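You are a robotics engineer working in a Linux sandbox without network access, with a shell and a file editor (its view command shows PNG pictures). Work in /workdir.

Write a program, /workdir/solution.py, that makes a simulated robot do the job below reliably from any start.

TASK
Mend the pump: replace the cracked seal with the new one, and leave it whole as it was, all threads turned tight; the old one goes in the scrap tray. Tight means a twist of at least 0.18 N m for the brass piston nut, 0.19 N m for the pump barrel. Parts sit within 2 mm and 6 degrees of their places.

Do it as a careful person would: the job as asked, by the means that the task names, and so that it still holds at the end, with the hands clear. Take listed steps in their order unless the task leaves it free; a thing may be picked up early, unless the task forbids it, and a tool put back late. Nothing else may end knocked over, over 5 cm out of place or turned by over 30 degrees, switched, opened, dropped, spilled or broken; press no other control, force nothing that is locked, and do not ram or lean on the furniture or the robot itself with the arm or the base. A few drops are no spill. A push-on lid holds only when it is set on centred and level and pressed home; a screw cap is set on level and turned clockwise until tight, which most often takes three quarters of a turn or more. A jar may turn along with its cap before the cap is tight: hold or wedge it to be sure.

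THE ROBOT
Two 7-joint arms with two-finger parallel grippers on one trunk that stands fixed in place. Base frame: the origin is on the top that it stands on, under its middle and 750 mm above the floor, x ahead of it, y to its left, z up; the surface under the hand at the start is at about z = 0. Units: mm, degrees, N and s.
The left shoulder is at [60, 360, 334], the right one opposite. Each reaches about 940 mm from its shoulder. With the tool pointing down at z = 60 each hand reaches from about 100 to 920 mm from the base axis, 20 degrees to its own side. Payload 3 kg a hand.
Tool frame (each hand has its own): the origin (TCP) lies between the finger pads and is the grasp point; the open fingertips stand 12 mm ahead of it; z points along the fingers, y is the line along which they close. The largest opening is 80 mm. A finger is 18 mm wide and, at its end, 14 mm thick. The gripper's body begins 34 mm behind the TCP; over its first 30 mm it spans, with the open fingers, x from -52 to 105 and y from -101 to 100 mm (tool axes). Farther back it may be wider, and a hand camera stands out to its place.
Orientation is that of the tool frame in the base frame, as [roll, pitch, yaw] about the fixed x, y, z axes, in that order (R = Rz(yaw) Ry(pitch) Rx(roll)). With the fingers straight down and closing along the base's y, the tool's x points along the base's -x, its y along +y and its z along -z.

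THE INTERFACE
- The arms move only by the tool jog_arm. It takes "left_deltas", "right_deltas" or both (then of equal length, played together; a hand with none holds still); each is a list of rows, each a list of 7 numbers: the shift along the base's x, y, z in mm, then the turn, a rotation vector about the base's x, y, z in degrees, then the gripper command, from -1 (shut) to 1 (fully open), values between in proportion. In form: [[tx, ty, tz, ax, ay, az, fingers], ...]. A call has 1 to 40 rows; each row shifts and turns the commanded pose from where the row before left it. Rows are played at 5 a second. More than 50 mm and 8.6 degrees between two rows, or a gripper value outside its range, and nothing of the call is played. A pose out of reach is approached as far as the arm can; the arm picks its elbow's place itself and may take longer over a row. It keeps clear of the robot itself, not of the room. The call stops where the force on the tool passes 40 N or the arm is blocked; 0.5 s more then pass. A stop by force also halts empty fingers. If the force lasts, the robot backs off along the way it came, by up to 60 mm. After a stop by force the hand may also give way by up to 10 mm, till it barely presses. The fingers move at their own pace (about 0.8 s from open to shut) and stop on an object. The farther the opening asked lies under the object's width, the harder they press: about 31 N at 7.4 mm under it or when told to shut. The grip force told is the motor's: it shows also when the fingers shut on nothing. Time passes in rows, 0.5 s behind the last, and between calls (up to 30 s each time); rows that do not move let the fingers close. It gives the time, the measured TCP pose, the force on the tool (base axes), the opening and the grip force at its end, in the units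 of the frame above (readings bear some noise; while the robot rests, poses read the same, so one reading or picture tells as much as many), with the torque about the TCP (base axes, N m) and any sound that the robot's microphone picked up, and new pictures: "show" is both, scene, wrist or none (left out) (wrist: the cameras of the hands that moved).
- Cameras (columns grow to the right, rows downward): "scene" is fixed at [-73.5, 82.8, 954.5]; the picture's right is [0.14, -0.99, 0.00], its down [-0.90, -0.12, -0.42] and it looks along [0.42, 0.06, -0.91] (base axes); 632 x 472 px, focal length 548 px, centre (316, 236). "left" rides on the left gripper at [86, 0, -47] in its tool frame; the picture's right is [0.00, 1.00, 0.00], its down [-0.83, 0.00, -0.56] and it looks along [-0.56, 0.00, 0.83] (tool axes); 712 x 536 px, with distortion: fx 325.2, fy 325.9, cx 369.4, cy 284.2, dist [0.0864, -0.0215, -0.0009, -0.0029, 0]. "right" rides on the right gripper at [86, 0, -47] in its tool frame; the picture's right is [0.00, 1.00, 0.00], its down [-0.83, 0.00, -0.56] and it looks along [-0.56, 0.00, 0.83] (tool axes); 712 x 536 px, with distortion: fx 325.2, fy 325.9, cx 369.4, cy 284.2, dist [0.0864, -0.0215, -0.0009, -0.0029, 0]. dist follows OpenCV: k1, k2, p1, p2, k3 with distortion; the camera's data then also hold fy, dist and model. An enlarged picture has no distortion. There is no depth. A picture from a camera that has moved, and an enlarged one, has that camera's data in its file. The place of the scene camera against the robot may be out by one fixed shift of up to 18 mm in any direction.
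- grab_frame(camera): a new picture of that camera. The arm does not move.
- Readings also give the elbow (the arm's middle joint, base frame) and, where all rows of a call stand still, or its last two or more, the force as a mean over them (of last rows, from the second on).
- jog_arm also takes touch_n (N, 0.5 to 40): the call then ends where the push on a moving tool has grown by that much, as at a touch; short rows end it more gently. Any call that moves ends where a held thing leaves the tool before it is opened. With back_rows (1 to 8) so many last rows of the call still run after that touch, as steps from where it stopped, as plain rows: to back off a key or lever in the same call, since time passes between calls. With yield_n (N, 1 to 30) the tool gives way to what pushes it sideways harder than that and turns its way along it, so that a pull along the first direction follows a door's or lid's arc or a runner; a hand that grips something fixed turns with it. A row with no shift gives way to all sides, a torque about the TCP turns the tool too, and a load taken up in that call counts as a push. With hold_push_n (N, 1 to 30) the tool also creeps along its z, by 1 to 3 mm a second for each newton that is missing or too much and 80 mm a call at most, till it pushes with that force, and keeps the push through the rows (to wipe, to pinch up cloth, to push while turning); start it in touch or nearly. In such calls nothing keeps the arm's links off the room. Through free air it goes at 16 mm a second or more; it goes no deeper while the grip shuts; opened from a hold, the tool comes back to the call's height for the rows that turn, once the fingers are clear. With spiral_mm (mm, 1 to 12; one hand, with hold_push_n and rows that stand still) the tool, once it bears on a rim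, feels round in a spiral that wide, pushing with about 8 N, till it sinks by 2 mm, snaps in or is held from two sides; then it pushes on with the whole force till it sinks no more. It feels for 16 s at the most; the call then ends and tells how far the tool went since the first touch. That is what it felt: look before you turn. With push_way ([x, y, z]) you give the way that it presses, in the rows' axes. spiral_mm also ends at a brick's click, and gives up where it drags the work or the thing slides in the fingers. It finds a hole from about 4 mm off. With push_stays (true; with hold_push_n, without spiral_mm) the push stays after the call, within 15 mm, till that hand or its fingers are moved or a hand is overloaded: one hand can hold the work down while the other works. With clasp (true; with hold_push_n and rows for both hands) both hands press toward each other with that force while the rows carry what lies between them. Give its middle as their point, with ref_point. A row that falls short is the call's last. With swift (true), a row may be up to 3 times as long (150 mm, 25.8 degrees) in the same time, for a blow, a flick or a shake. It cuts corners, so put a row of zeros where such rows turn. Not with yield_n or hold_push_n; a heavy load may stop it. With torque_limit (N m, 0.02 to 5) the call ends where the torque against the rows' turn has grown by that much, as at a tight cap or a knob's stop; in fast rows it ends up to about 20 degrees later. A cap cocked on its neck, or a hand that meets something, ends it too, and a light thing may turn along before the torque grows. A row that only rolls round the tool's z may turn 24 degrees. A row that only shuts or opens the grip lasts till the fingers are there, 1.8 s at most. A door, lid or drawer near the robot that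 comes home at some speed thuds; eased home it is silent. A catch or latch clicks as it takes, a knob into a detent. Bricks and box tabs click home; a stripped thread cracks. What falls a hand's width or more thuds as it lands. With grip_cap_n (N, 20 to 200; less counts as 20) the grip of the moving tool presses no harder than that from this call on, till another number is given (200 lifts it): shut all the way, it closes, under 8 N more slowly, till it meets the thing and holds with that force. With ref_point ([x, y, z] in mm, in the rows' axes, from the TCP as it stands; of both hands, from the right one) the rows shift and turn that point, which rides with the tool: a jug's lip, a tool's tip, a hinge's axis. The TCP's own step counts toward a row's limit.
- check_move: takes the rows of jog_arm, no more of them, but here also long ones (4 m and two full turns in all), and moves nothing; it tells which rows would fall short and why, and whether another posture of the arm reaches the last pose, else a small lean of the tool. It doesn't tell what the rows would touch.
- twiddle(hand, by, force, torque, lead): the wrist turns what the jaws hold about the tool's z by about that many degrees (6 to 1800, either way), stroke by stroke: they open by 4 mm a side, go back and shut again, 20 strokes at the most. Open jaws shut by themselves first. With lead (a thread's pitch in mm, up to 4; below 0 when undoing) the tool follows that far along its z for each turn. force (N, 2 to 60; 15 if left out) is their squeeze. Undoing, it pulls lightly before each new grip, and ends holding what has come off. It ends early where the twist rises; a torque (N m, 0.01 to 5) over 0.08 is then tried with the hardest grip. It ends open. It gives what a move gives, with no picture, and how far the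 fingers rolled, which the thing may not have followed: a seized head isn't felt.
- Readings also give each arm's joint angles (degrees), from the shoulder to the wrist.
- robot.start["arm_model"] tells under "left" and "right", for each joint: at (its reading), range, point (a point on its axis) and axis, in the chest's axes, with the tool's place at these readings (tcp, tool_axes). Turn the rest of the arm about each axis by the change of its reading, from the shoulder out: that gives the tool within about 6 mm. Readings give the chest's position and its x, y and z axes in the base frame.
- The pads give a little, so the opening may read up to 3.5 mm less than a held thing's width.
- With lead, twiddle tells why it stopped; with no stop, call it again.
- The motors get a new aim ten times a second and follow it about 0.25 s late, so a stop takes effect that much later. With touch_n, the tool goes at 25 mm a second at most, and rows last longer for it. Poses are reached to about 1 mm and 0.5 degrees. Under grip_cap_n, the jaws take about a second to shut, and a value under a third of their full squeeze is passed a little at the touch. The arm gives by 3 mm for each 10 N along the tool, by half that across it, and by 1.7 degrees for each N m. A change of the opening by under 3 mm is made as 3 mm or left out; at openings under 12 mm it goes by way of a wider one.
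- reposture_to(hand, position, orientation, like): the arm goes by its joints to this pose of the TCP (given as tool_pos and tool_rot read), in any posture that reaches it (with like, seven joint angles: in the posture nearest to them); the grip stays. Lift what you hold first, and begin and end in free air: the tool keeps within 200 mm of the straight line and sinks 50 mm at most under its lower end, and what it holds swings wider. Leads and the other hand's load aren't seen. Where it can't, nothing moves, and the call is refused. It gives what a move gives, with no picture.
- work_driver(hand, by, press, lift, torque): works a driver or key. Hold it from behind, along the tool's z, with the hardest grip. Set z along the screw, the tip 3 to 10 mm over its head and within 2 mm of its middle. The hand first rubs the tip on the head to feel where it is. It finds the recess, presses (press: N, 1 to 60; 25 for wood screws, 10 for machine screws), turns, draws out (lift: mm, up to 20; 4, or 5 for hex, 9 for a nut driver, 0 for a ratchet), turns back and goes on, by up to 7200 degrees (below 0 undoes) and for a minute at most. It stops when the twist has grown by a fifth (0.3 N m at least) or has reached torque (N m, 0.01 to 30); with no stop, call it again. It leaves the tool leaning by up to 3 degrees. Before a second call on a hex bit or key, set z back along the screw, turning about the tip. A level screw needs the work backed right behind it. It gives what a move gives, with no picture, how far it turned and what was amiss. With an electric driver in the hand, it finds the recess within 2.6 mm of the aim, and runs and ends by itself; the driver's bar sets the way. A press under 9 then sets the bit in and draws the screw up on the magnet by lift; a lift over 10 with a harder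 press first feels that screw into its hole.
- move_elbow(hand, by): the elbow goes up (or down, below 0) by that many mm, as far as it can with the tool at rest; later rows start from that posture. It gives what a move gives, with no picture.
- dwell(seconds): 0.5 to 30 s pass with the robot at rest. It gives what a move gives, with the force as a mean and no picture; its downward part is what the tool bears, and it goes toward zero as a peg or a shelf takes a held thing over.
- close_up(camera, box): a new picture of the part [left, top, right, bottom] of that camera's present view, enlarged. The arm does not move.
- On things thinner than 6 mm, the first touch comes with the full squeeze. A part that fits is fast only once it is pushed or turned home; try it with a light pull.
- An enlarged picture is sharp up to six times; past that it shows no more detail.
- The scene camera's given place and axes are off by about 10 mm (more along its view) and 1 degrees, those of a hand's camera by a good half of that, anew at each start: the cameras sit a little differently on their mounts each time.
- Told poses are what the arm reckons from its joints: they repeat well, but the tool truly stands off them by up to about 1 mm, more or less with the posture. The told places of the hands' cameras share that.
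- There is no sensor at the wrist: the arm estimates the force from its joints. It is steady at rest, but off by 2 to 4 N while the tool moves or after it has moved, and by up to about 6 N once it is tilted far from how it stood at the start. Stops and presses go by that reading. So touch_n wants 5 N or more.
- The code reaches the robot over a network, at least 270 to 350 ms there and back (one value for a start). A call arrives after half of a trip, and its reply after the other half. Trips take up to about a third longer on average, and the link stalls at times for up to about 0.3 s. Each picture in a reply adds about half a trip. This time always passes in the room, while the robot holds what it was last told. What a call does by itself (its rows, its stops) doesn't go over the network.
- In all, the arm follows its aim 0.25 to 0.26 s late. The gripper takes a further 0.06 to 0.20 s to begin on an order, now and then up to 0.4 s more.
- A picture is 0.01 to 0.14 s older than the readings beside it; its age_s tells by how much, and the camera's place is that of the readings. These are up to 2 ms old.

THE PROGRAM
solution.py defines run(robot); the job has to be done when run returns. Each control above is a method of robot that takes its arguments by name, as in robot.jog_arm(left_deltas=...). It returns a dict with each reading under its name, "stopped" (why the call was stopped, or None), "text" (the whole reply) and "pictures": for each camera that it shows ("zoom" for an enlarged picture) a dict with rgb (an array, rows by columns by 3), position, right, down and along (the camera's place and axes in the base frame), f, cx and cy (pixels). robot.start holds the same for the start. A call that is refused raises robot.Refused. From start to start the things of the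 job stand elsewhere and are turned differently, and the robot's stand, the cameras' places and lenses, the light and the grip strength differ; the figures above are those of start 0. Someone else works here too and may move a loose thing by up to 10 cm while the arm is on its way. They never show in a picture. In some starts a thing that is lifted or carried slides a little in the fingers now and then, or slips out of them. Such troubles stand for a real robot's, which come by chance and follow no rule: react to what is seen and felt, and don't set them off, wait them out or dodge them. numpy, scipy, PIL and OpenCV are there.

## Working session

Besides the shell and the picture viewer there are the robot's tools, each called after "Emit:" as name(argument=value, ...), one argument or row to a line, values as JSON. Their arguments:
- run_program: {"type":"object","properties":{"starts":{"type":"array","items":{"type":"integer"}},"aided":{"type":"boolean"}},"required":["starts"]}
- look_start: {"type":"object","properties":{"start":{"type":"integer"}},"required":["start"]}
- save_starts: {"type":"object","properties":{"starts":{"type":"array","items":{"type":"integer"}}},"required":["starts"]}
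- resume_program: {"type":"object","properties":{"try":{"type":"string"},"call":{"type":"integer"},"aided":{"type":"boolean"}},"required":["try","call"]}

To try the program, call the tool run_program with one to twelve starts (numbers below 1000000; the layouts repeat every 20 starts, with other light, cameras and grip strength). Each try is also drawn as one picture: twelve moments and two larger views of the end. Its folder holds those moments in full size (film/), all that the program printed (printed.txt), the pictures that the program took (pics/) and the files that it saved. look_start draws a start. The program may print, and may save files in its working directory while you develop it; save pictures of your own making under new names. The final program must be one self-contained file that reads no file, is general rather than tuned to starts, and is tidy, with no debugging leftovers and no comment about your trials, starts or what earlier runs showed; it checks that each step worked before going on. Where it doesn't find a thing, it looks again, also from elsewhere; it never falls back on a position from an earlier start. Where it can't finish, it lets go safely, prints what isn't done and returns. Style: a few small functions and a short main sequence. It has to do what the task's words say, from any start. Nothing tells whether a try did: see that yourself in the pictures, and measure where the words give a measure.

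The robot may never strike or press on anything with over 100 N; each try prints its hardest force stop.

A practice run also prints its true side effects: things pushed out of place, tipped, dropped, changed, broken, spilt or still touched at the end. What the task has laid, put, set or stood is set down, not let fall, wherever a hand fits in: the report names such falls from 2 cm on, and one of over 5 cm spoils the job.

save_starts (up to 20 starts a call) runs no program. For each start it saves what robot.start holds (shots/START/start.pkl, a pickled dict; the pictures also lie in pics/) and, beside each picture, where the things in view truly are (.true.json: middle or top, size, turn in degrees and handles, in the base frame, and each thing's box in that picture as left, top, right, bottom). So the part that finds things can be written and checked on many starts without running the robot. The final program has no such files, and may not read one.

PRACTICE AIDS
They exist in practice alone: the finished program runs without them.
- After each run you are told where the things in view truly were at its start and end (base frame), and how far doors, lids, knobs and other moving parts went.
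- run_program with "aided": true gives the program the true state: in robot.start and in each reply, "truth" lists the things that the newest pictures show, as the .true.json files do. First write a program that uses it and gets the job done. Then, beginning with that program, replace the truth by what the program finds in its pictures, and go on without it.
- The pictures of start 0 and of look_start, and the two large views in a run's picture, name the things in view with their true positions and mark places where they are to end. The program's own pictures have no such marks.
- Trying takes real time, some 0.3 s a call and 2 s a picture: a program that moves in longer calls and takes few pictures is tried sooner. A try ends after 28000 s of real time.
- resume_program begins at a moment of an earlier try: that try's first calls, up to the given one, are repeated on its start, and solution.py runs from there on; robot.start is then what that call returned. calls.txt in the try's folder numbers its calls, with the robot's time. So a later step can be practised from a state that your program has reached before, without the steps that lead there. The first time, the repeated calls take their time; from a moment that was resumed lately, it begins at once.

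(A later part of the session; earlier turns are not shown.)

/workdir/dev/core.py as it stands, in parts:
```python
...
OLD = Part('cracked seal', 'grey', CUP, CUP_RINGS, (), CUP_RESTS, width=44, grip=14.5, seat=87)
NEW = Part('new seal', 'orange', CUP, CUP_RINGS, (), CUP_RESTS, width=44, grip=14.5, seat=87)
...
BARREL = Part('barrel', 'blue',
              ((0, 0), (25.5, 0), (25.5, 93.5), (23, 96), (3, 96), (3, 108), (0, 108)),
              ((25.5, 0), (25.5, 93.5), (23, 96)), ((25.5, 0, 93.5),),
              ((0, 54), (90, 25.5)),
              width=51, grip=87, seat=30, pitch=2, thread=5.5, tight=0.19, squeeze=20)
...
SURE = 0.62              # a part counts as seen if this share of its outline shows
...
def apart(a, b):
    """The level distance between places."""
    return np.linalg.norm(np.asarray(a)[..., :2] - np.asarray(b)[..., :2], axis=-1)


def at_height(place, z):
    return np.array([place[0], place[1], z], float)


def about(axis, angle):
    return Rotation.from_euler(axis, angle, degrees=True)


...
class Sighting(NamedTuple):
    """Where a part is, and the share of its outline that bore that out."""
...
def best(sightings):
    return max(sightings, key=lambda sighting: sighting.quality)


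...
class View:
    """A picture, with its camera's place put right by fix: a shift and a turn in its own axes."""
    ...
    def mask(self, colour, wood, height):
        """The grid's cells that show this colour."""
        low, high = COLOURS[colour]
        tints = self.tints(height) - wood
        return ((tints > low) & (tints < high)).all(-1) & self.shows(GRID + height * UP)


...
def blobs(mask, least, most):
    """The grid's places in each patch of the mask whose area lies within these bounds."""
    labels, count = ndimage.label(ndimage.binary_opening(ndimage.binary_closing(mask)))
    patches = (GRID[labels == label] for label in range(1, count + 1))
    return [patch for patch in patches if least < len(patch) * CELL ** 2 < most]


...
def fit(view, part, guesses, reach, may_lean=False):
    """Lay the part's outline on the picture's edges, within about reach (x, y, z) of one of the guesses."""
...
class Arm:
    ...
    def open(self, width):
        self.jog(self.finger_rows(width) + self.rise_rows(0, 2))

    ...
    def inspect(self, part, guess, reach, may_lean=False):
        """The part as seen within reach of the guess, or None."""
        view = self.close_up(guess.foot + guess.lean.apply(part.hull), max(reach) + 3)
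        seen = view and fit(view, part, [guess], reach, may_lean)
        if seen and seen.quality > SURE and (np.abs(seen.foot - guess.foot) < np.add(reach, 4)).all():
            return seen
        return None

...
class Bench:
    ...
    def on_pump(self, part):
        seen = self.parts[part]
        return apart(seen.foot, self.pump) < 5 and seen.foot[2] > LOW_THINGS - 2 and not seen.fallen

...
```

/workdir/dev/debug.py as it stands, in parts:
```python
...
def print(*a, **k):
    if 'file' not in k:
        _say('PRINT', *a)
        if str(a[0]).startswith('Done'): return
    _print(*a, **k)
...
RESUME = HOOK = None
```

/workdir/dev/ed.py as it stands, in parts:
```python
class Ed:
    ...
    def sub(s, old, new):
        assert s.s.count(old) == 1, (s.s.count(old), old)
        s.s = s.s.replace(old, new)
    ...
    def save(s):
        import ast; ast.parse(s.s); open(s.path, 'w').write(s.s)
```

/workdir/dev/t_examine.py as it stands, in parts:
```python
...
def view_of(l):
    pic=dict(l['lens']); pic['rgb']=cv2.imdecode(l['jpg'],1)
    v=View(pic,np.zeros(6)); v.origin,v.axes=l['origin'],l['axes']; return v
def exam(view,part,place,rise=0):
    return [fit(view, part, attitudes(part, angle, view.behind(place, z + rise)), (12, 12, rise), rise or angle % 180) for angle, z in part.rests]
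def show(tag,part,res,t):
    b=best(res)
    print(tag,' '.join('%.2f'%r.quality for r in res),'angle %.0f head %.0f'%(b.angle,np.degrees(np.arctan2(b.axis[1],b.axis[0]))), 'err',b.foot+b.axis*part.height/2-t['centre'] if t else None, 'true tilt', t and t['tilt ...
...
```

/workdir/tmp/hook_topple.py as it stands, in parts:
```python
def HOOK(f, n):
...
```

```bash
cd /workdir && sed -n 790,1140p dev/core.py
```

```text
        self.use(arm).glance()
        foot = self.barrel_in_view() if self.bench.pump is None else self.bench.pump
        pictures = []
        for z, side in ((250, 1), (170, 1), (170, -1)):
            place = arm.near(foot, z)
            arm.move(Pose(place, arm.bearing(place) - arm.sign * (45 + 90 * side)))
            pictures.append(arm.close_up(foot + BARREL.hull, 24).picture)
        arm.fix, arm.pump = camera_fix(pictures, foot)
        self.bench.pump = arm.pump
        self.bench.parts[BARREL] = Sighting(arm.pump)
        arm.move(arm.pose.at(250), arm.lookout)
        self.glance()

    # -- picking up and setting down

    def foot_of(self, part):
        """The part's foot; each arm has its own reckoning of the pump's axis."""
        foot = self.bench.parts[part].foot
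        return at_height(self.arm.pump, foot[2]) if self.bench.on_pump(part) else foot

    def approach(self, hold, foot, yaws=None):
        """Bring the open fingers to just above the part at foot."""
        way = self.way_to(hold, foot, yaws)
        if way is None:
            raise Mishap(f'the {hold.part.name} is out of reach')
        self.arm.open(hold.part.opening)
        self.arm.move(*way[:-1], way[-1].raised(38))
        return way[-1]

    def close_in(self, pose):
        self.arm.move(pose.raised(38))
        self.arm.creep(pose.place[2], 10)
        if np.linalg.norm(self.arm.pose.place - pose.place) > 4.5:
            raise Mishap('the fingers did not get round the part')

    def pick(self, hold, yaws=None):
        """Take the part, with a last look from just above it."""
        part = hold.part
        yaw = self.approach(hold, self.foot_of(part), yaws).yaw
        seen = self.arm.inspect(part, self.bench.parts[part], (7, 7, 6 * hold.true))
        if seen is None:
            raise Mishap(f'the {part.name} is not where it was')
        self.bench.parts[part] = seen
        self.close_in(hold.pose(self.foot_of(part), yaw))
        self.lift(hold)

    def lift(self, hold):
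        """Shut the fingers on the part and lift it clear."""
        arm, part = self.arm, hold.part
        arm.jog(arm.finger_rows(0) + arm.rise_rows(0), grip_cap_n=200)
        if not arm.holds(part):
            raise Mishap(f'the fingers missed the {part.name}')
        on_pump, foot = self.bench.on_pump(part), self.bench.parts.pop(part).foot
        self.hold = hold
        if arm.creep(arm.pose.place[2] + (self.bench.pump_top() - foot[2] + 6 if on_pump else 12), 18):
            raise Mishap(f'the {part.name} is caught')

    def check_hold(self):
        """See how the part really sits between the fingers."""
        arm, (part, foot, tilt, _) = self.arm, self.hold
        place, turn = arm.pose.place, arm.turn
        swings = (turn * about('y', swing) for swing in (0, 12, -12, 24, -24))
        guesses = [Sighting(place + swung.apply(foot), swung * Pose(UP, 0, tilt).turn.inv()) for swung in swings]
        view, seen = arm.close_up(guesses[0].foot + guesses[0].lean.apply(part.hull), 15), guesses[0]
        for guess in guesses:
            if seen.quality < 0.72:
                seen = best([seen, fit(view, part, [guess], (6, 6, 9), True)])
        if seen.quality < SURE:
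            self.hold = self.hold._replace(true=False)
            raise Mishap(f'the {part.name} is not held as it was')
        axis = turn.inv().apply(seen.axis)
        upright = np.degrees(np.arctan2(axis[0], -axis[2]))
        foot = turn.inv().apply(seen.foot - place) * (1, 0, 1)
        self.hold = Hold(part, foot, upright if abs(upright - tilt) > 2.5 else tilt)

    def carry(self, foot):
        """Bring the held part over foot, at the height of travel."""
        way = self.way_to(self.hold, foot)
        if way is None:
            raise Mishap(f"the {self.hold.part.name}'s place is out of reach")
        self.arm.move(*way[:-1])
        if not self.arm.holds(self.hold.part):
            raise Mishap(f'the {self.hold.part.name} has slipped out')
        if self.hold.true:
            self.check_hold()

    def lower(self, foot, clear):
        """Lower the held part, slowly from the height clear on; tell how far over foot it bears."""
        arm = self.arm
        above = self.hold.pose(at_height(foot, clear + 6), arm.pose.yaw)
        arm.move(above.at(max(arm.pose.place[2], above.place[2])), above)
        return self.bear_down(foot)

    def bear_down(self, foot):
        home = self.hold.pose(foot, 0).place[2]
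        if not self.arm.creep(home + 5, 7):
            self.arm.jog(self.arm.rise_rows(-7, 5), touch_n=6)
        return self.arm.pose.place[2] - home

    def let_go(self, foot):
        arm, hold, self.hold = self.arm, self.hold, None
        if hold.true:
            self.bench.parts[hold.part] = Sighting(foot)
        arm.open(hold.part.opening)
        arm.creep(arm.pose.place[2] + 25, 15)

    def set_down(self, foot):
        """Set the held part down at foot, and see how it has come to stand."""
        part = self.hold.part
        if foot is None:
            raise Mishap(f'there is no room for the {part.name}')
        self.carry(foot)
        if self.lower(foot, foot[2] + 6) > 8 and self.hold.true:
            raise Mishap(f'something is in the way of the {part.name}')
        self.let_go(foot)
        if part not in self.bench.parts:
            self.locate(part)

    def take(self, part, goal):
        """Get the part upright into a hand that also reaches goal, by way of free spots if need be."""
        if self.hold:
            if self.hold.true and self.way_to(self.hold, goal):
                return None
            self.set_down(self.free_spot(self.hold, self.arms))
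        hold = usual_hold(part)
        for _ in range(TRIES):
            for arm in () if self.bench.parts[part].fallen else sorted(self.arms, key=lambda arm: arm is not self.main):
                self.use(arm)
                if self.way_to(hold, self.foot_of(part)) and self.way_to(hold, goal):
                    return self.pick(hold)
            self.make_handy(part)
        raise Stuck(f"the {part.name} can't be brought to its place")

    def grips(self, part, tilts):
        """At each tilt: a hold that takes the part, the yaws for that, and the hold to let go in."""
        seen, usual = self.bench.parts[part], self.arm.yaws(self.foot_of(part))
        for tilt in tilts:
            if not seen.fallen:
                yield usual_hold(part, tilt), usual, usual_hold(part, tilt)
                continue
            for sense in (1, -1):
                if sense * tilt <= 0:
                    hold, yaw, release = righting_grip(part, seen, tilt, sense)
                    yaw += 360 * np.round((usual.mean() - yaw) / 360)
                    yield hold, usual if seen.angle > 168 else [yaw], release

    def make_handy(self, part):
        """Move the part to where both arms reach it, turning it towards upright if it has fallen over."""
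        rounds = ((-24, 42), (-12, 25, 0)) if self.bench.parts[part].fallen else ((0,), (20, 35, 45))
        for tilts in rounds:
            for arm in self.turns():
                self.use(arm)
                for hold, yaws, release in self.grips(part, tilts):
                    spot = self.free_spot(release, self.arms) if self.way_to(hold, self.foot_of(part), yaws) else None
                    if spot is not None:
                        self.pick(hold, yaws)
                        self.hold = release
                        return self.set_down(spot)
        raise Stuck(f'neither arm reaches the {part.name}')

    def recover(self):
        """After a mishap: keep hold of what is still held, else open, and rise."""
        arm = self.arm
        arm.jog(arm.rise_rows(0, 2))
        if self.hold and not arm.holds(self.hold.part):
            self.hold = None
        if not self.hold:
            arm.open(max(arm.reading('width') + 14, 62))
        if self.bench.pump is not None:
            arm.creep(self.over(arm.pose).place[2], 20)

    # -- threads

    def take_stand(self, part):
        """Put the main arm's fingers round the part on the pump; give the span of yaws that they can sweep."""
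        hold, foot = usual_hold(part), at_height(self.use(self.main).pump, part.seat)
        spans = groupby(self.arm.yaws(foot), lambda yaw: bool(self.way_to(hold, foot, [yaw])))
        span = max((list(yaws) for free, yaws in spans if free), key=len, default=[])
        if len(span) < 7:
            raise Mishap('there is no room to turn the hand')
        self.close_in(self.approach(hold, foot, span))
        return span[0] + 4, span[-1] - 4

    def stroke(self, part, start, end, push=0.0, squeeze=200):
        """Open, swing back to start, take hold and turn the part on to end."""
        arm = self.arm
        rows = arm.finger_rows(part.width + 9) + arm.roll_rows(start - arm.pose.yaw)
        rows += arm.finger_rows(0) + arm.rise_rows(-push) + arm.roll_rows(end - start) + arm.rise_rows(push)
        arm.jog(rows, grip_cap_n=squeeze)
        if not arm.holds(part):
            raise Mishap(f'the fingers lost the {part.name}')

    def feel_axis(self):
        """Grip the barrel from several sides: each time it draws the hand onto its axis."""
        arm, sides, offsets = self.main, [], []
        for yaw in np.linspace(*self.take_stand(BARREL), 4):
            self.stroke(BARREL, yaw, yaw)
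            sides.append(arm.turn.apply((0, 1, 0))[:2])
            offsets.append(sides[-1] @ (arm.pose.place - arm.pump)[:2])
        arm.pump = arm.pump + [*np.linalg.lstsq(sides, offsets, rcond=0.2)[0], 0]
        self.withdraw(BARREL)

    def withdraw(self, part):
        self.arm.open(part.opening)
        self.arm.creep(self.arm.pose.place[2] + 38, 15)

    def unscrew(self, part):
        """Turn the part till a light pull lifts it, and take it off."""
        low, high = self.take_stand(part)
        arm = self.arm
        for _ in range(int(3 * 360 * part.thread / part.pitch / (high - low))):
            self.stroke(part, low, high)
            before = arm.pose.place[2]
            arm.jog(arm.rise_rows(5) + arm.rise_rows(0))
            if arm.pose.place[2] - before > 2.5:
                return self.lift(Hold(part, (before - part.seat - part.thread) * UP, 0.0))
            arm.jog(arm.rise_rows(-5))
        raise Mishap(f'the {part.name} has not come loose yet')

    def tighten(self, part, low, high):
        """Turn the part on till the grip slips; tell whether it bore the twist that counts as tight."""
        arm, turn = self.arm, min((high - low) / 2, 60)
        start = (low + high) / 2 + turn
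        self.stroke(part, start, start, 0, part.squeeze)
        borne = arm.jog(arm.roll_rows(-turn, 6), torque_limit=part.tight + 0.03)
        arm.jog(arm.roll_rows(-turn, 15))
        return borne

    def screw_on(self, part):
        """Turn the part down to its seat and on till it is tight."""
        turns = (self.bench.parts[part].foot[2] - part.seat + 1.3) / part.pitch
        low, high = self.take_stand(part)
        for _ in range(int(360 * turns / (high - low)) + 1):
            self.stroke(part, high, low, 1.5, LIGHT_GRIP)
        tight = 3 in accumulate(self.tighten(part, low, high) for _ in range(8))
        self.withdraw(part)
        if not self.rests(part):
            raise Mishap(f'the {part.name} is not on its thread')
        if self.bench.parts[part].foot[2] > part.seat + 2:
            self.unscrew(part)
            raise Mishap(f'the {part.name} does not go down its thread')
        if not tight:
            raise Mishap(f'the {part.name} is not tight yet')

    # -- the steps

    def survey(self):
        for arm in self.arms:
            if arm.pump is None:
                self.calibrate(arm)
        self.main = min(self.arms, key=lambda arm: abs(apart(arm.shoulder, self.bench.pump) - 480))
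        for part in (OLD, NUT):
            self.bench.parts[part] = Sighting(at_height(self.bench.pump, part.seat))
        self.look_for_tray() or self.locate_tray()
        self.look_for(NEW) or self.locate(NEW)
        self.feel_axis()

    def take_off(self, part):
        """Unscrew the part and stand it on the bench."""
        self.use(self.main)
        if not self.hold:
            self.locate(part)
            if not self.bench.on_pump(part):
                return
            self.unscrew(part)
        self.set_down(self.free_spot(self.hold, [self.main]))

    def scrap(self, part):
        """Lay the part in the tray."""
        if not self.hold:
            self.locate(part)
        self.take(part, self.bench.tray.mean(0))
        self.carry(self.bench.tray.mean(0))
        if not self.look_for_tray():
            self.locate_tray()
        self.set_down(self.bench.tray.mean(0))
        self.locate(part)
        self.look_for_tray()
        if not self.bench.in_tray(part):
            raise Mishap(f'the {part.name} is not in the tray')

    def mount(self, part):
        """Set the part on the pump, down to where it rests."""
        self.take(part, at_height(self.bench.pump, part.seat))
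        arm = self.arm
        foot = at_height(arm.pump, part.seat + part.thread)
        self.carry(foot)
        if self.lower(foot, self.bench.pump_top()) > 2.5:
            arm.jog(arm.rise_rows(0, 2), hold_push_n=8, spiral_mm=4, push_way=[0, 0, -1])
            if self.bear_down(foot) > 2.5:
                raise Mishap(f'the {part.name} does not go on')
        self.let_go(foot)
        if not self.rests(part):
            raise Mishap(f'the {part.name} is not in its place')

    def rests(self, part):
        """Whether the part is seen on the pump, as far down as it goes without turning."""
        self.locate(part)
        return self.bench.on_pump(part) and self.bench.parts[part].foot[2] < part.seat + part.thread + 2.5

    def put_on(self, part):
        """Set the part on the pump and, if it has a thread, turn it tight."""
        if self.hold or not self.rests(part):
            self.mount(part)
        if part.pitch:
            self.screw_on(part)

    def stand_back(self):
        """Set down whatever is still held and take the hand away."""
        if self.hold:
            self.set_down(self.free_spot(self.hold, [self.arm]))
        self.recover()
        self.arm.park()

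    def attempt(self, step, *parts):
        """Do a step, picking up again after each mishap."""
        for count in range(TRIES):
            try:
                if count:
                    self.recover()
                return step(*parts)
            except Mishap as mishap:
                print(f'Once more: {mishap}')
        raise Stuck('it failed time and again')


def run(robot):
    fitter = Fitter(robot)
    steps = [('find the pump, the tray and the new seal', fitter.survey),
             ('take off the barrel', fitter.take_off, BARREL),
             ('take off the nut', fitter.take_off, NUT),
             ('lay the cracked seal in the tray', fitter.scrap, OLD),
             ('put on the new seal', fitter.put_on, NEW),
             ('screw on the nut', fitter.put_on, NUT),
             ('screw on the barrel', fitter.put_on, BARREL)]
    try:
        while steps:
            fitter.attempt(*steps[0][1:])
            print(f'Done: {steps.pop(0)[0]}')
    except (Stuck, robot.Refused) as trouble:
        print(f'Gave up: {trouble}. Not done: ' + '; '.join(step[0] for step in steps))
    try:
        fitter.attempt(fitter.stand_back)
    except (Stuck, robot.Refused) as trouble:
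        print(f'The hand is not clear: {trouble}')
```

```bash
cd /workdir && cat dev/debug.py dev/build.py dev/ed.py dev/t_examine.py dev/lg.sh dev/ctx.sh; cat tmp/hook_topple.py; ls runs | tail -40; nproc
```

```text
# ================================================================ development wrapper
import re, pickle as _pk, time as _time, functools as _ft, traceback as _tb
np.set_printoptions(suppress=True, precision=1, linewidth=200)
_NAMES = {'cracked seal': 'cracked seal', 'new seal': 'new seal', 'nut': 'brass piston nut', 'barrel': 'pump barrel'}
_S = dict(calls=0, clock=0, last=None, checks=0, looks=[], depth=0)
_log = open('log.txt', 'w')
def _say(*a):
    why = _S.pop('why', None)
    if why: _say('   checks failed:', {w: why.count(w) for w in set(why)})
    print('%6.1f #%d' % (_S['clock'], _S['calls']), ' ' * _S['depth'], *a, file=_log, flush=True)
class _Robot:
    def __init__(s, r): s._r, s.start, s.Refused = r, r.start, r.Refused
    def __getattr__(s, name):
        f = getattr(s._r, name)
        def g(**kw):
            r = f(**kw); _S['calls'] += 1; _S['clock'] = r.get('clock', _S['clock']); _S['last'] = r
            if name == 'check_move':
                _S['checks'] += 1
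                if 'every row' not in r['text']: _S.setdefault('why', []).append(re.sub(r'[0-9.,]+', '', (re.findall(r'\(row \d+: ([^;)]*)', r['text']) or [r['text'][:80]])[0]))
            else:
                extra = ' | '.join(l for l in r['text'].split('\n') if not l.startswith(('clock', 'left_', 'right_', 'chest', 'left joints', 'right joints')))
                extra = ' | '.join(e for e in extra.split(' | ') if 'as was asked' not in e and not e.startswith(('head pan', 'stops so far', 'right joints allow', 'left joints allow')))
                if name == 'jog_arm' and extra: _say('   >>', extra[:260])
            return r
        return g
def _short(v):
    if isinstance(v, Part): return v.name
    if isinstance(v, Hold): return 'Hold(%s %s %.1f%s)' % (v.part.name, v.foot, v.tilt, '' if v.true else ' F')
    if isinstance(v, Pose): return 'Pose(%s %.0f %.0f)' % (v.place, v.yaw, v.tilt)
    if isinstance(v, Sighting): return 'Seen(%s axis %s q%.2f)' % (v.foot, np.round(v.lean.apply(UP), 2).tolist(), v.quality)
    if isinstance(v, Arm): return v.side
    if isinstance(v, list) and v and isinstance(v[0], Pose): return 'way%d to ' % len(v) + _short(v[-1])
    if isinstance(v, (list, np.ndarray)) and len(v) > 6: return '..'
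    if isinstance(v, (list, tuple)): return '(' + ' '.join(_short(x) for x in v) + ')'
    if isinstance(v, (float, np.floating)): return '%.2f' % v
    if isinstance(v, View): return 'view'
    return str(v)
def _wrap(cls, name, before=True):
    if not hasattr(cls, name): return
    f = getattr(cls, name)
    @_ft.wraps(f)
    def g(self, *a, **k):
        if before: _say(name, _short(a))
        _S['depth'] += 1
        try: r = f(self, *a, **k)
        finally: _S['depth'] -= 1
        arm = self.arm if cls is Fitter else self
        if name == 'way_to' and len(a) > 2 and a[2] is not None and len(a[2]) == 1 and a[0].true: return r
        if r is not None or not before:
            _say(name, '' if before else _short(a), '->', _short(r), '| at', _short(arm.pose), 'w', arm.reading('width'), arm.reading('finger_force'), 'q', arm.reading('joint angles').round().astype(int), 'F', arm.reading('contact_force'))
        return r
    setattr(cls, name, g)
for _n in 'calibrate locate locate_tray pick lift lower let_go set_down take make_handy recover take_stand unscrew screw_on free_spot feel_axis stand_up turn_over'.split(): _wrap(Fitter, _n)
for _n in 'way_to stroke tighten look_for_tray check_hold bear_down'.split(): _wrap(Fitter, _n, False)
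_fit = fit
def fit(view, part, guesses, reach, may_lean=False):
    seen = _fit(view, part, guesses, reach, may_lean); guess = guesses[0]
    t = [t for t in (_S['last'] or {}).get('truth', []) if t['name'] == _NAMES[part.name]]
    err = '' if not t else 'err %s tilt %s yaw %s' % (seen.foot + seen.lean.apply(part.height / 2 * UP) - t[0]['centre'], t[0]['tilt'], t[0]['yaw'])
    _say('  fit', part.name, 'guess', guess.foot, _short(seen), err)
    if not _S['looks'] or _S['looks'][-1]['call'] != _S['calls']:
        _S['looks'].append(dict(call=_S['calls'], part=part.name, lens={k: v for k, v in view.picture.items() if k != 'rgb'}, jpg=cv2.imencode('.jpg', view.picture['rgb'], [1, 97])[1], origin=view.origin, axes=view.axes, guess=tuple(guess), reach=reach, seen=tuple(seen), truth=t))
    return seen
_PARTS = {p.name: p for p in (OLD, NEW, NUT, BARREL)}
def _dump(f):
    b = f.bench
    return dict(bare=b.bare, pump=b.pump, tray=b.tray, parts={p.name: tuple(s) for p, s in b.parts.items()}, arm=f.arm and f.arm.side, main=f.main and f.main.side,
                arms=[dict(fix=a.fix, wood=a.wood, pump=getattr(a, 'pump', None), fingers=a.fingers, wide=a.wide and (a.wide[0].picture, *a.wide[1:])) for a in f.arms])
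def _load(f, d):
    b = f.bench; b.bare, b.pump, b.tray = d['bare'], d['pump'], d['tray']
    b.parts = {_PARTS[n]: Sighting(*s) for n, s in d['parts'].items()}
    for a, x in zip(f.arms, d['arms']):
        a.__dict__.update(x); a.wide = (View(x['wide'][0], a.fix), *x['wide'][1:])
        if a.side == d['arm']: f.arm = a
        if a.side == d['main']: f.main = a
_attempt = Fitter.attempt
def _attempt2(self, step, *parts):
    n = _S['step'] = _S.get('step', -1) + 1
    if RESUME and n < RESUME[1]: return
    if RESUME and n == RESUME[1]: _load(self, _pk.load(open('/workdir/runs/%s/state%d.pkl' % RESUME, 'rb')))
    _say('==== STEP', n, step.__name__, _short(parts))
    _pk.dump(_dump(self), open('state%d.pkl' % n, 'wb'))
    if HOOK: HOOK(self, n)
    r = _attempt(self, step, *parts)
    if n == 0: _say('fix', [(a.fix, a.pump) for a in self.arms], 'main', self.main.side)
    return r
Fitter.attempt = _attempt2
_print = print
def print(*a, **k):
    if 'file' not in k:
        _say('PRINT', *a)
        if str(a[0]).startswith('Done'): return
    _print(*a, **k)
_run = run
def run(robot):
    try: _run(_Robot(robot))
    except Exception: _print(_tb.format_exc()[-400:]); _say(_tb.format_exc())
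    _print('clock %.0f, calls %d, checks %d, step %d' % (_S['clock'], _S['calls'], _S['checks'], _S['step']))
    _pk.dump(_S['looks'], open('looks.pkl', 'wb'))
RESUME = HOOK = None
import sys
s = open('/workdir/dev/core.py').read()
if sys.argv[1:] != ['final']:
    s += open('/workdir/dev/debug.py').read() + '\n'.join(open(a).read() if a.endswith('.py') else a for a in sys.argv[1:]) + '\n'
open('/workdir/solution.py', 'w').write(s)
class Ed:
    def __init__(s, path='/workdir/dev/core.py'): s.path = path; s.s = open(path).read()
    def sub(s, old, new):
        assert s.s.count(old) == 1, (s.s.count(old), old)
        s.s = s.s.replace(old, new)
    def between(s, a, b, new):
        assert s.s.count(a) == 1, (s.s.count(a), a)
        i = s.s.index(a); j = s.s.index(b, i)
        s.s = s.s[:i] + new + s.s[j:]
    def save(s):
        import ast; ast.parse(s.s); open(s.path, 'w').write(s.s)
import sys, pickle, time, glob; sys.path.insert(0,'/workdir/dev')
from core import *
np.set_printoptions(suppress=True, precision=1)
P={p.name:p for p in (OLD,NEW,NUT,BARREL)}
def view_of(l):
    pic=dict(l['lens']); pic['rgb']=cv2.imdecode(l['jpg'],1)
    v=View(pic,np.zeros(6)); v.origin,v.axes=l['origin'],l['axes']; return v
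def exam(view,part,place,rise=0):
    return [fit(view, part, attitudes(part, angle, view.behind(place, z + rise)), (12, 12, rise), rise or angle % 180) for angle, z in part.rests]
def show(tag,part,res,t):
    b=best(res)
    print(tag,' '.join('%.2f'%r.quality for r in res),'angle %.0f head %.0f'%(b.angle,np.degrees(np.arctan2(b.axis[1],b.axis[0]))), 'err',b.foot+b.axis*part.height/2-t['centre'] if t else None, 'true tilt', t and t['tilt'])
if __name__=='__main__':
    for run in ('017_start31','018_start71'):
        L=[l for l in pickle.load(open(f'runs/{run}/looks.pkl','rb')) if l['part']=='nut' and tuple(l['reach'])==(12,12,0) and l['truth'] and l['truth'][0]['tilt']>50]
        near=[l for l in L if apart(l['guess'][0],l['truth'][0]['centre'])<15]; far=[l for l in L if apart(l['guess'][0],l['truth'][0]['centre'])>40]
        t0=time.time()
        for l in near[::2]: show('near',NUT,exam(view_of(l),NUT,at_height(l['guess'][0],13)),l['truth'][0])
        print('time',(time.time()-t0)/len(near[::2]))
        print('false',[round(float(best(exam(view_of(l),NUT,at_height(l['guess'][0],13))).quality),2) for l in far[::2]])
        t0=time.time(); print('false, free',[round(float(best(exam(view_of(l),NUT,at_height(l['guess'][0],13),13.5)).quality),2) for l in far[:4]], (time.time()-t0)/4)
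    for s in pickle.load(open('runs/018_start45/shots.pkl','rb')):
        w=View(s['wide'],s['fix'])
        for name,pic in s['zooms'].items():
            part=P[name]; t=[t for t in s['truth'] if t['name'].endswith(name)][0]; area=4*part.radius**2
            ps=[p for p in blobs(w.mask(part.colour,s['wood'],part.height/2),0.2*area,5*area) if apart(p.mean(0),t['centre'])<50]
            if not ps: print(name,'no patch'); continue
            place=at_height(ps[0].mean(0),part.height/2)
            show(name+' blob off %s'%(w.behind(place,t['centre'][2])-t['centre'])[:2],part,exam(View(pic,s['fix']),part,place),t)
#!/bin/bash
# lg.sh run from to : condensed log
sed -n "${2:-1},${3:-9999}p" runs/$1/log.txt | sed -E 's/ +/ /g; s/ axis \[-?0\.0, -?0\.0, 1\.0\]//; s/Pose//g; s/ -> None//' | cut -c1-${W:-200}
#!/bin/bash
# ctx.sh run pattern before after
grep -v "take_stand (\|  recover\|locate (" runs/$1/log.txt | awk '!/way_to .*\([-0-9.]+\)\) ->/' | grep -B${3:-3} -A${4:-0} -E "$2" | sed -E 's/ +/ /g; s/ axis \[-?0\.0, -?0\.0, 1\.0\]//; s/Pose//g; s/ -> None//; s/guess \[[^]]*\] //; s/ \(the readings.*//; s/; the commanded.*//; s/ F \[.*//' | cut -c1-${W:-190}
def HOOK(f, n):
    if n != 3 or min(apart(f.bench.pump, p) for p in ((305, 160), (255, 110), (305, 60), (255, 60))) > 10: return
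    rng = np.random.default_rng(int(f.bench.pump[0] + f.bench.pump[1]))
    arm = f.use(f.main)
    for part, z, tilts in ((NEW, 75, (125, 115, 105, 95)), (NUT, 90, (rng.choice([120, 95]), 85)), (BARREL, 95, (70, 60))):
        f.locate(part); spot = f.bench.parts[part].foot
        if part is NEW: spot = f.free_spot(usual_hold(part), [arm])
        f.pick(usual_hold(part))
        for tilt in tilts:
            way = f.route([Pose(at_height(spot, z), yaw, tilt) for yaw in arm.yaws(spot)], 60)
            _say('EXP topple', part.name, tilt, _short(way))
            if way: break
        else:
            f.set_down(spot); continue
        arm.move(*way); f.hold = None; arm.open(80); arm.move(arm.pose.at(200)); arm.move(arm.pose._replace(tilt=0))
        f.bench.parts[part] = Sighting(spot)
    shots = []
    for k, _ in zip(range(5), f.vantages(f.bench.parts[NUT].foot)):
        view = arm.glance(); truth = _S['last']['truth']
        shots.append(dict(wide=view.picture, fix=arm.fix, wood=arm.wood, truth=truth, zooms={}))
        for part in (NEW, NUT, BARREL):
            for t in truth:
                if t['name'] == _NAMES[part.name]:
                    z = arm.close_up(part, Sighting(np.array(t['centre']) - part.height / 2 * UP), 12 + 20 * (part is BARREL))
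                    if z: shots[-1]['zooms'][part.name] = z.picture
                    if k == 0: _say('EXP truth', t)
    _pk.dump(shots, open('shots.pkl', 'wb'))
    _say('==== STEP 33'); _pk.dump(_dump(f), open('state33.pkl', 'wb'))
    raise SystemError('end of experiment')
014_start3
015_start21
015_start22
015_start23
015_start34
016_start22
016_start24
016_start25
016_start26
016_start27
016_start28
016_start29
016_start30
016_start31
016_start32
016_start34
016_start36
017_start18
017_start20
017_start22
017_start24
017_start26
017_start29
017_start31
017_start32
017_start33
017_start34
017_start36
018_start30
018_start33
018_start40
018_start41
018_start45
018_start46
018_start51
018_start56
018_start61
018_start66
018_start71
018_start76
2
```

```bash
cd /workdir && cat > tmp/vb.py <<'E'
import sys; sys.path.insert(0,'dev')
from t_examine import *
ims=[]
for s in pickle.load(open('runs/018_start45/shots.pkl','rb')):
    if 'barrel' in s['zooms']:
        ims.append(cv2.resize(s['zooms']['barrel']['rgb'],(500,400)))
        print([t for t in s['truth'] if t['name'].endswith('barrel')][0])
cv2.imwrite('tmp/a.png',cv2.cvtColor(np.vstack([np.hstack(ims[:2]),np.hstack(ims[2:4])]),cv2.COLOR_RGB2BGR))
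E
python3 tmp/vb.py
```

```text
{'name': 'pump barrel', 'centre': [379.0, 208.0, 25.0], 'size': [51.0, 51.0, 108.0], 'yaw': -90.0, 'tilt': 90, 'foot_top_z': [-5.0, 55.0]}
{'name': 'pump barrel', 'centre': [379.0, 208.0, 25.0], 'size': [51.0, 51.0, 108.0], 'yaw': -90.0, 'tilt': 90, 'foot_top_z': [-5.0, 55.0]}
{'name': 'pump barrel', 'centre': [379.0, 208.0, 25.0], 'size': [51.0, 51.0, 108.0], 'yaw': -90.0, 'tilt': 90, 'foot_top_z': [-5.0, 55.0]}
{'name': 'pump barrel', 'centre': [379.0, 208.0, 25.0], 'size': [51.0, 51.0, 108.0], 'yaw': -90.0, 'tilt': 90, 'foot_top_z': [-5.0, 55.0]}
```

View /workdir/tmp/a.png

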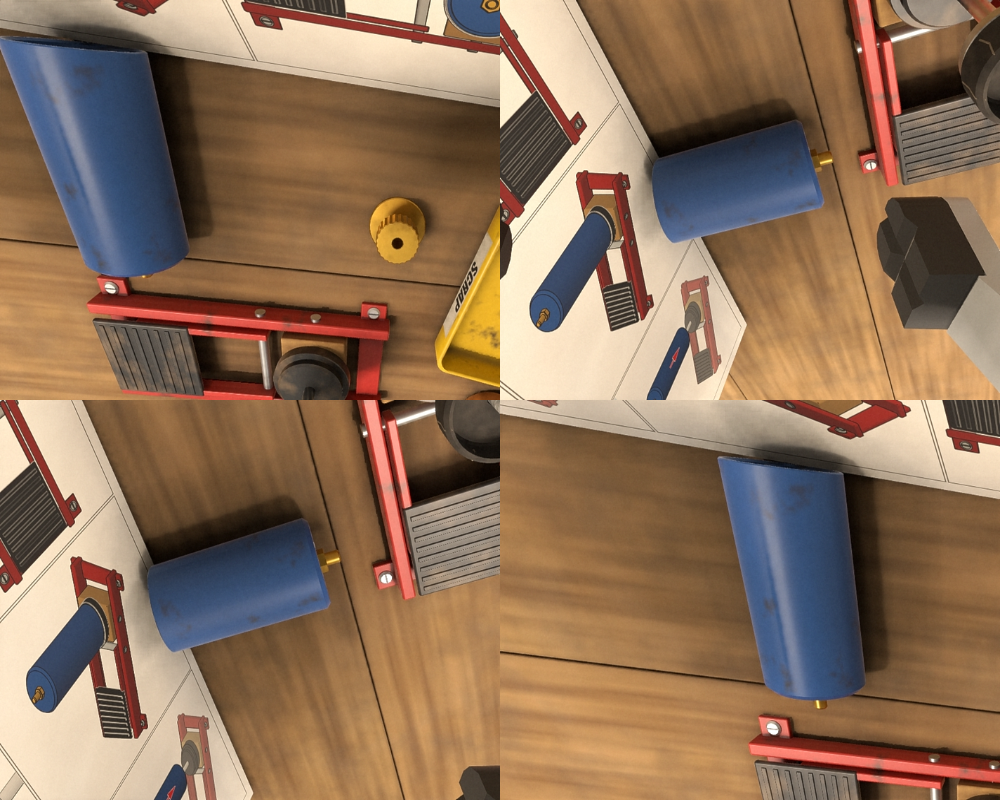

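```bash
cd /workdir && cat > tmp/vb2.py <<'E'
import sys; sys.path.insert(0,'dev')
from t_examine import *
import dataclasses
B2=dataclasses.replace(BARREL, rings=BARREL.rings+((3,108),), walls=BARREL.walls+((3,99,108),))
for part in (BARREL,B2):
  for s in pickle.load(open('runs/018_start45/shots.pkl','rb')):
    if 'barrel' not in s['zooms']: continue
    w=View(s['wide'],s['fix']); t=[t for t in s['truth'] if t['name'].endswith('barrel')][0]; area=4*part.radius**2
    ps=[p for p in blobs(w.mask(part.colour,s['wood'],part.height/2),0.2*area,5*area) if apart(p.mean(0),t['centre'])<50]
    place=at_height(ps[0].mean(0),part.height/2); v=View(s['zooms']['barrel'],s['fix'])
    res=exam(v,part,place); b=best(res); show('a',part,res,t)
    f=fit(v,part,[Sighting(b.foot+part.height*b.axis,b.lean*about('y',180))],(14,14,0),True); show('   flip',part,[f],t)
E
python3 tmp/vb2.py
```

```text
a 0.29 0.94 angle 90 head -179 err [-1.1  0.1  0.5] true tilt 90
   flip 0.88 angle 91 head 1 err [13.   0.2  0.5] true tilt 90
a 0.15 0.88 angle 89 head -1 err [11.2 -1.4  0.5] true tilt 90
   flip 0.81 angle 90 head -179 err [-2.  -1.4  0.5] true tilt 90
a 0.17 0.80 angle 88 head -1 err [12.  -1.5  0.5] true tilt 90
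   flip 0.82 angle 90 head -180 err [-1.2 -1.6  0.5] true tilt 90
a 0.16 0.94 angle 90 head -179 err [-1.1  0.2  0.5] true tilt 90
   flip 0.81 angle 91 head 1 err [12.4  0.3  0.5] true tilt 90
a 0.28 0.90 angle 89 head -179 err [-1.2  0.1  0.5] true tilt 90
   flip 0.84 angle 91 head 1 err [13.   0.1  0.5] true tilt 90
a 0.14 0.79 angle 89 head -1 err [11.2 -1.4  0.5] true tilt 90
   flip 0.80 angle 90 head -179 err [-2.  -1.4  0.5] true tilt 90
a 0.16 0.84 angle 90 head -179 err [-1.2 -1.7  0.5] true tilt 90
   flip 0.71 angle 88 head -1 err [12.  -1.5  0.5] true tilt 90
a 0.14 0.90 angle 90 head -179 err [-1.1  0.2  0.5] true tilt 90
   flip 0.70 angle 92 head 1 err [12.4  0.3  0.5] true tilt 90
```

```bash
cd /workdir && cat > tmp/e1.py <<'E'
import sys; sys.path.insert(0,'dev')
from ed import Ed
e=Ed()
e.sub("""((25.5, 0), (25.5, 93.5), (23, 96)), ((25.5, 0, 93.5),),""","""((25.5, 0), (25.5, 93.5), (23, 96), (3, 108)), ((25.5, 0, 93.5), (3, 99, 108)),""")
e.sub("""for angle, z in part.rests)
            if seen.quality > SURE:""","""for angle, z in part.rests)
            if 45 < seen.angle < 135:
                end_for_end = Sighting(seen.foot + part.height * seen.axis, seen.lean * about('y', 180))
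                seen = best([seen, fit(view, part, [end_for_end], (14, 14, rise), True)])
            if seen.quality > SURE:""")
e.sub("""        if part is not NEW or OLD not in bench.parts or not bench.on_pump(OLD):
            yield arm.inspect(part, mounted, (3, 3, 7))
""","""        may_be_on = not (part is NEW and OLD in bench.parts and bench.on_pump(OLD))
        if may_be_on:
            yield arm.inspect(part, mounted, (3, 3, 7))
""")
e.sub("""        if part is not NEW or OLD not in bench.parts or not bench.on_pump(OLD):
            yield arm.inspect(part, mounted._replace""","""        if may_be_on:
            yield arm.inspect(part, mounted._replace""")
e.save()
E
python3 tmp/e1.py
cat > tmp/tb.py <<'E'
import sys; sys.path.insert(0,'dev')
from t_examine import *
import dataclasses
B1=dataclasses.replace(BARREL, rings=BARREL.rings[:3], walls=BARREL.walls[:1])
d=[];q=[]
for run in sorted(glob.glob('runs/018_start*'))[:8]:
    for l in pickle.load(open(run+'/looks.pkl','rb')):
        if l['part']!='barrel' or l['seen'][2]<0.7: continue
        v=view_of(l); g=Sighting(*l['seen'])
        a=fit(v,B1,[g],(4,4,4)); b=fit(v,BARREL,[g],(4,4,4))
        d.append(b.foot-a.foot); q.append((a.quality,b.quality))
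np.set_printoptions(precision=2)
print(len(d),np.abs(d).max(0),np.mean(d,0),np.min(q,0),np.mean(q,0))
E
python3 tmp/tb.py
grep -n "STEP\|PRINT" runs/017_start31/log.txt | head -12; grep -n "STEP\|PRINT" runs/018_start71/log.txt | head -8;  grep -n "STEP\|PRINT" runs/018_start45/log.txt; sed -n '254,257p' runs/017_start31/calls.txt | cut -c1-150
```

```text
62 [0.12 0.39 0.55] [-0.01 -0.01 -0.07] [0.78 0.78] [0.95 0.92]
1:   0.0 #0  ==== STEP 0 survey ()
30:  97.6 #63  PRINT Done: find the pump, the tray and the new seal
31:  97.6 #63  ==== STEP 1 take_off (barrel)
54: 184.8 #118  PRINT Done: take off the barrel
55: 184.8 #118  ==== STEP 2 take_off (nut)
82: 305.6 #185  PRINT Done: take off the nut
83: 305.6 #185  ==== STEP 3 scrap (cracked seal)
109: 347.3 #215  PRINT Done: lay the cracked seal in the tray
110: 347.3 #215  ==== STEP 4 put_on (new seal)
128: 380.5 #240  PRINT Done: put on the new seal
129: 380.5 #240  ==== STEP 5 put_on (nut)
141: 398.8 #255  PRINT Once more: stopped in row 5 (right hand): the held thing left the tool; the commanded pose is now the measured one
1:   0.0 #0  ==== STEP 0 survey ()
28:  99.8 #61  PRINT Done: find the pump, the tray and the new seal
29:  99.8 #61  ==== STEP 1 take_off (barrel)
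53: 187.9 #115  PRINT Done: take off the barrel
54: 187.9 #115  ==== STEP 2 take_off (nut)
70: 296.2 #169  PRINT Once more: stopped in row 26 (right hand): the force on the tool passed its limit at 40 N (the readings are from after the stop); the commanded pose is now the measured one
86: 339.1 #208  PRINT Once more: stopped in row 17 (right hand): the held thing left the tool; the commanded pose is now the measured one
130: 472.1 #311  PRINT Gave up: the nut is nowhere to be seen. Not done: take off the nut; lay the cracked seal in the tray; put on the new seal; screw on the nut; screw on the barrel
1:   0.0 #0  ==== STEP 0 survey ()
29: 101.9 #62  PRINT Done: find the pump, the tray and the new seal
30: 101.9 #62  ==== STEP 1 take_off (barrel)
54: 187.8 #116  PRINT Done: take off the barrel
55: 187.8 #116  ==== STEP 2 take_off (nut)
84: 322.8 #185  PRINT Done: take off the nut
85: 322.8 #185  ==== STEP 3 scrap (cracked seal)
138: 458.8 #298  ==== STEP 33
254 397.2 s check_move
255 398.8 s jog_arm
256 400.1 s jog_arm
257 402.1 s jog_arm
```

```bash
cd /workdir && python3 - <<'E'
import sys; sys.path.insert(0,'dev')
from ed import Ed
e=Ed('/workdir/dev/debug.py')
e.sub("""open('/workdir/runs/%s/state%d.pkl' % RESUME, 'rb')""","""open('/workdir/runs/%s/state%d.pkl' % (RESUME[0], RESUME[-1]), 'rb')""")
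e.sub("""def run(robot):
    try:""","""def run(robot):
    global RESUME
    if isinstance(RESUME, dict): RESUME = RESUME[min(RESUME, key=lambda c: abs(c - robot.start['clock']))]
    try:""")
e.sub("""    if HOOK: HOOK(self, n)
""","""    if HOOK: HOOK(self, n)
    if RESUME and STOP_AFTER and n > RESUME[1]: raise SystemError('end of experiment')
""")
e.sub("RESUME = HOOK = None","RESUME = HOOK = STOP_AFTER = None")
e.save()
E
python3 dev/build.py "RESUME={398.8:('017_start31',5),339.1:('018_start71',2),458.8:('018_start45',6,33)}" "STOP_AFTER=True"; W=220 dev/lg.sh 018_start71 78 88; sed -n '297,299p' runs/018_start45/calls.txt
```

```text
 329.5 #202 stroke (nut -2.40 249.60) | at ([205.3 10. 114.6] 249 0) w 23.8 43.1 q [ 26 2 42 157 -3 22 -178] F [-3. -0.2 -0.9]
 330.8 #203 lift (Hold(nut [ 0. 0. 18.6] 0.0))
 333.8 #205 free_spot (Hold(nut [ 0. 0. 18.6] 0.0) (right))
 333.8 #206 way_to (Hold(nut [ 0. 0. 18.6] 0.0) [321. -12. 0.]) -> way3 to ([321. -12. 18.6] 134 0) | at ([205. 9.4 131. ] 249 0) w 23.8 43.5 q [ 26 -2 43 157 4 25 -184] F [-2.1 -2.2 -3.3]
 333.8 #206 free_spot -> [321. -12. 0.] | at ([205. 9.4 131. ] 249 0) w 23.8 43.5 q [ 26 -2 43 157 4 25 -184] F [-2.1 -2.2 -3.3]
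 333.8 #206 set_down ([321. -12. 0.])
 333.8 #207 way_to (Hold(nut [ 0. 0. 18.6] 0.0) [321. -12. 0.]) -> way3 to ([321. -12. 18.6] 134 0) | at ([205. 9.4 131. ] 249 0) w 23.8 43.5 q [ 26 -2 43 157 4 25 -184] F [-2.1 -2.2 -3.3]
 339.1 #208 >> heard: thud | stopped in row 17 (right hand): the held thing left the tool; the commanded pose is now the measured one
 339.1 #208 PRINT Once more: stopped in row 17 (right hand): the held thing left the tool; the commanded pose is now the measured one
 339.1 #208 recover ()
 343.9 #211 locate (nut)
297 459.7 s close_up
298 460.2 s close_up
```

Emit:
resume_program(
  try="017_start31",
  call=255,
  aided=true,
)

```text
start 31: the program ran to its end; ended at 588 s after 113 calls; force stops 0; side effects: none; picture: runs/019_start31/film.png
truly, at the start (base frame, mm): new seal middle [155.0, -87.0, 7.0], turned 73.0 degrees; pump barrel middle [205.0, 10.0, 84.0], turned -90.0 degrees; scrap tray top [304.0, -139.0, 4.0], turned -64.0 degrees; pump leaflet middle [489.0, 10.0, 133.0], turned -90.0 degrees; scrap tray middle [304.0, -139.0, 13.0], turned -64.0 degrees
truly, at the end (base frame, mm): new seal middle [205.0, 10.0, 94.0], turned 75.0 degrees; brass piston nut middle [339.0, -17.0, 14.0], turned 82.0 degrees; cracked seal middle [301.0, -143.0, 11.0], turned 91.0 degrees; scrap tray top [304.0, -139.0, 4.0], turned -64.0 degrees; scrap tray middle [304.0, -139.0, 13.0], turned -64.0 degrees; pump leaflet middle [489.0, 10.0, 133.0], turned -90.0 degrees
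Once more: the fingers did not get round the part
Once more: the fingers did not get round the part
Once more: the fingers did not get round the part
Once more: the fingers did not get round the part
Once more: the nut is not where it was
Once more: the nut is not where it was
Once more: the nut is not where it was
Once more: the nut is not where it was
Gave up: it failed time and again. Not done: screw on the nut; screw on the barrel
t))
         ~~~~^^^^^^^^^^^^^^^
  File "solution.py", line 1136, in run
    fitter.attempt(fitter.stand_back)
    ~~~~~~~~~~~~~~^^^^^^^^^^^^^^^^^^^
  File "solution.py", line 1224, in _attempt2
    if RESUME and STOP_AFTER and n > RESUME[1]: raise SystemError('end of experiment')
                                                ^^^^^^^^^^^^^^^^^^^^^^^^^^^^^^^^^^^^^^
SystemError: end of experiment

clock 588, calls 113, checks 32, step 6
```

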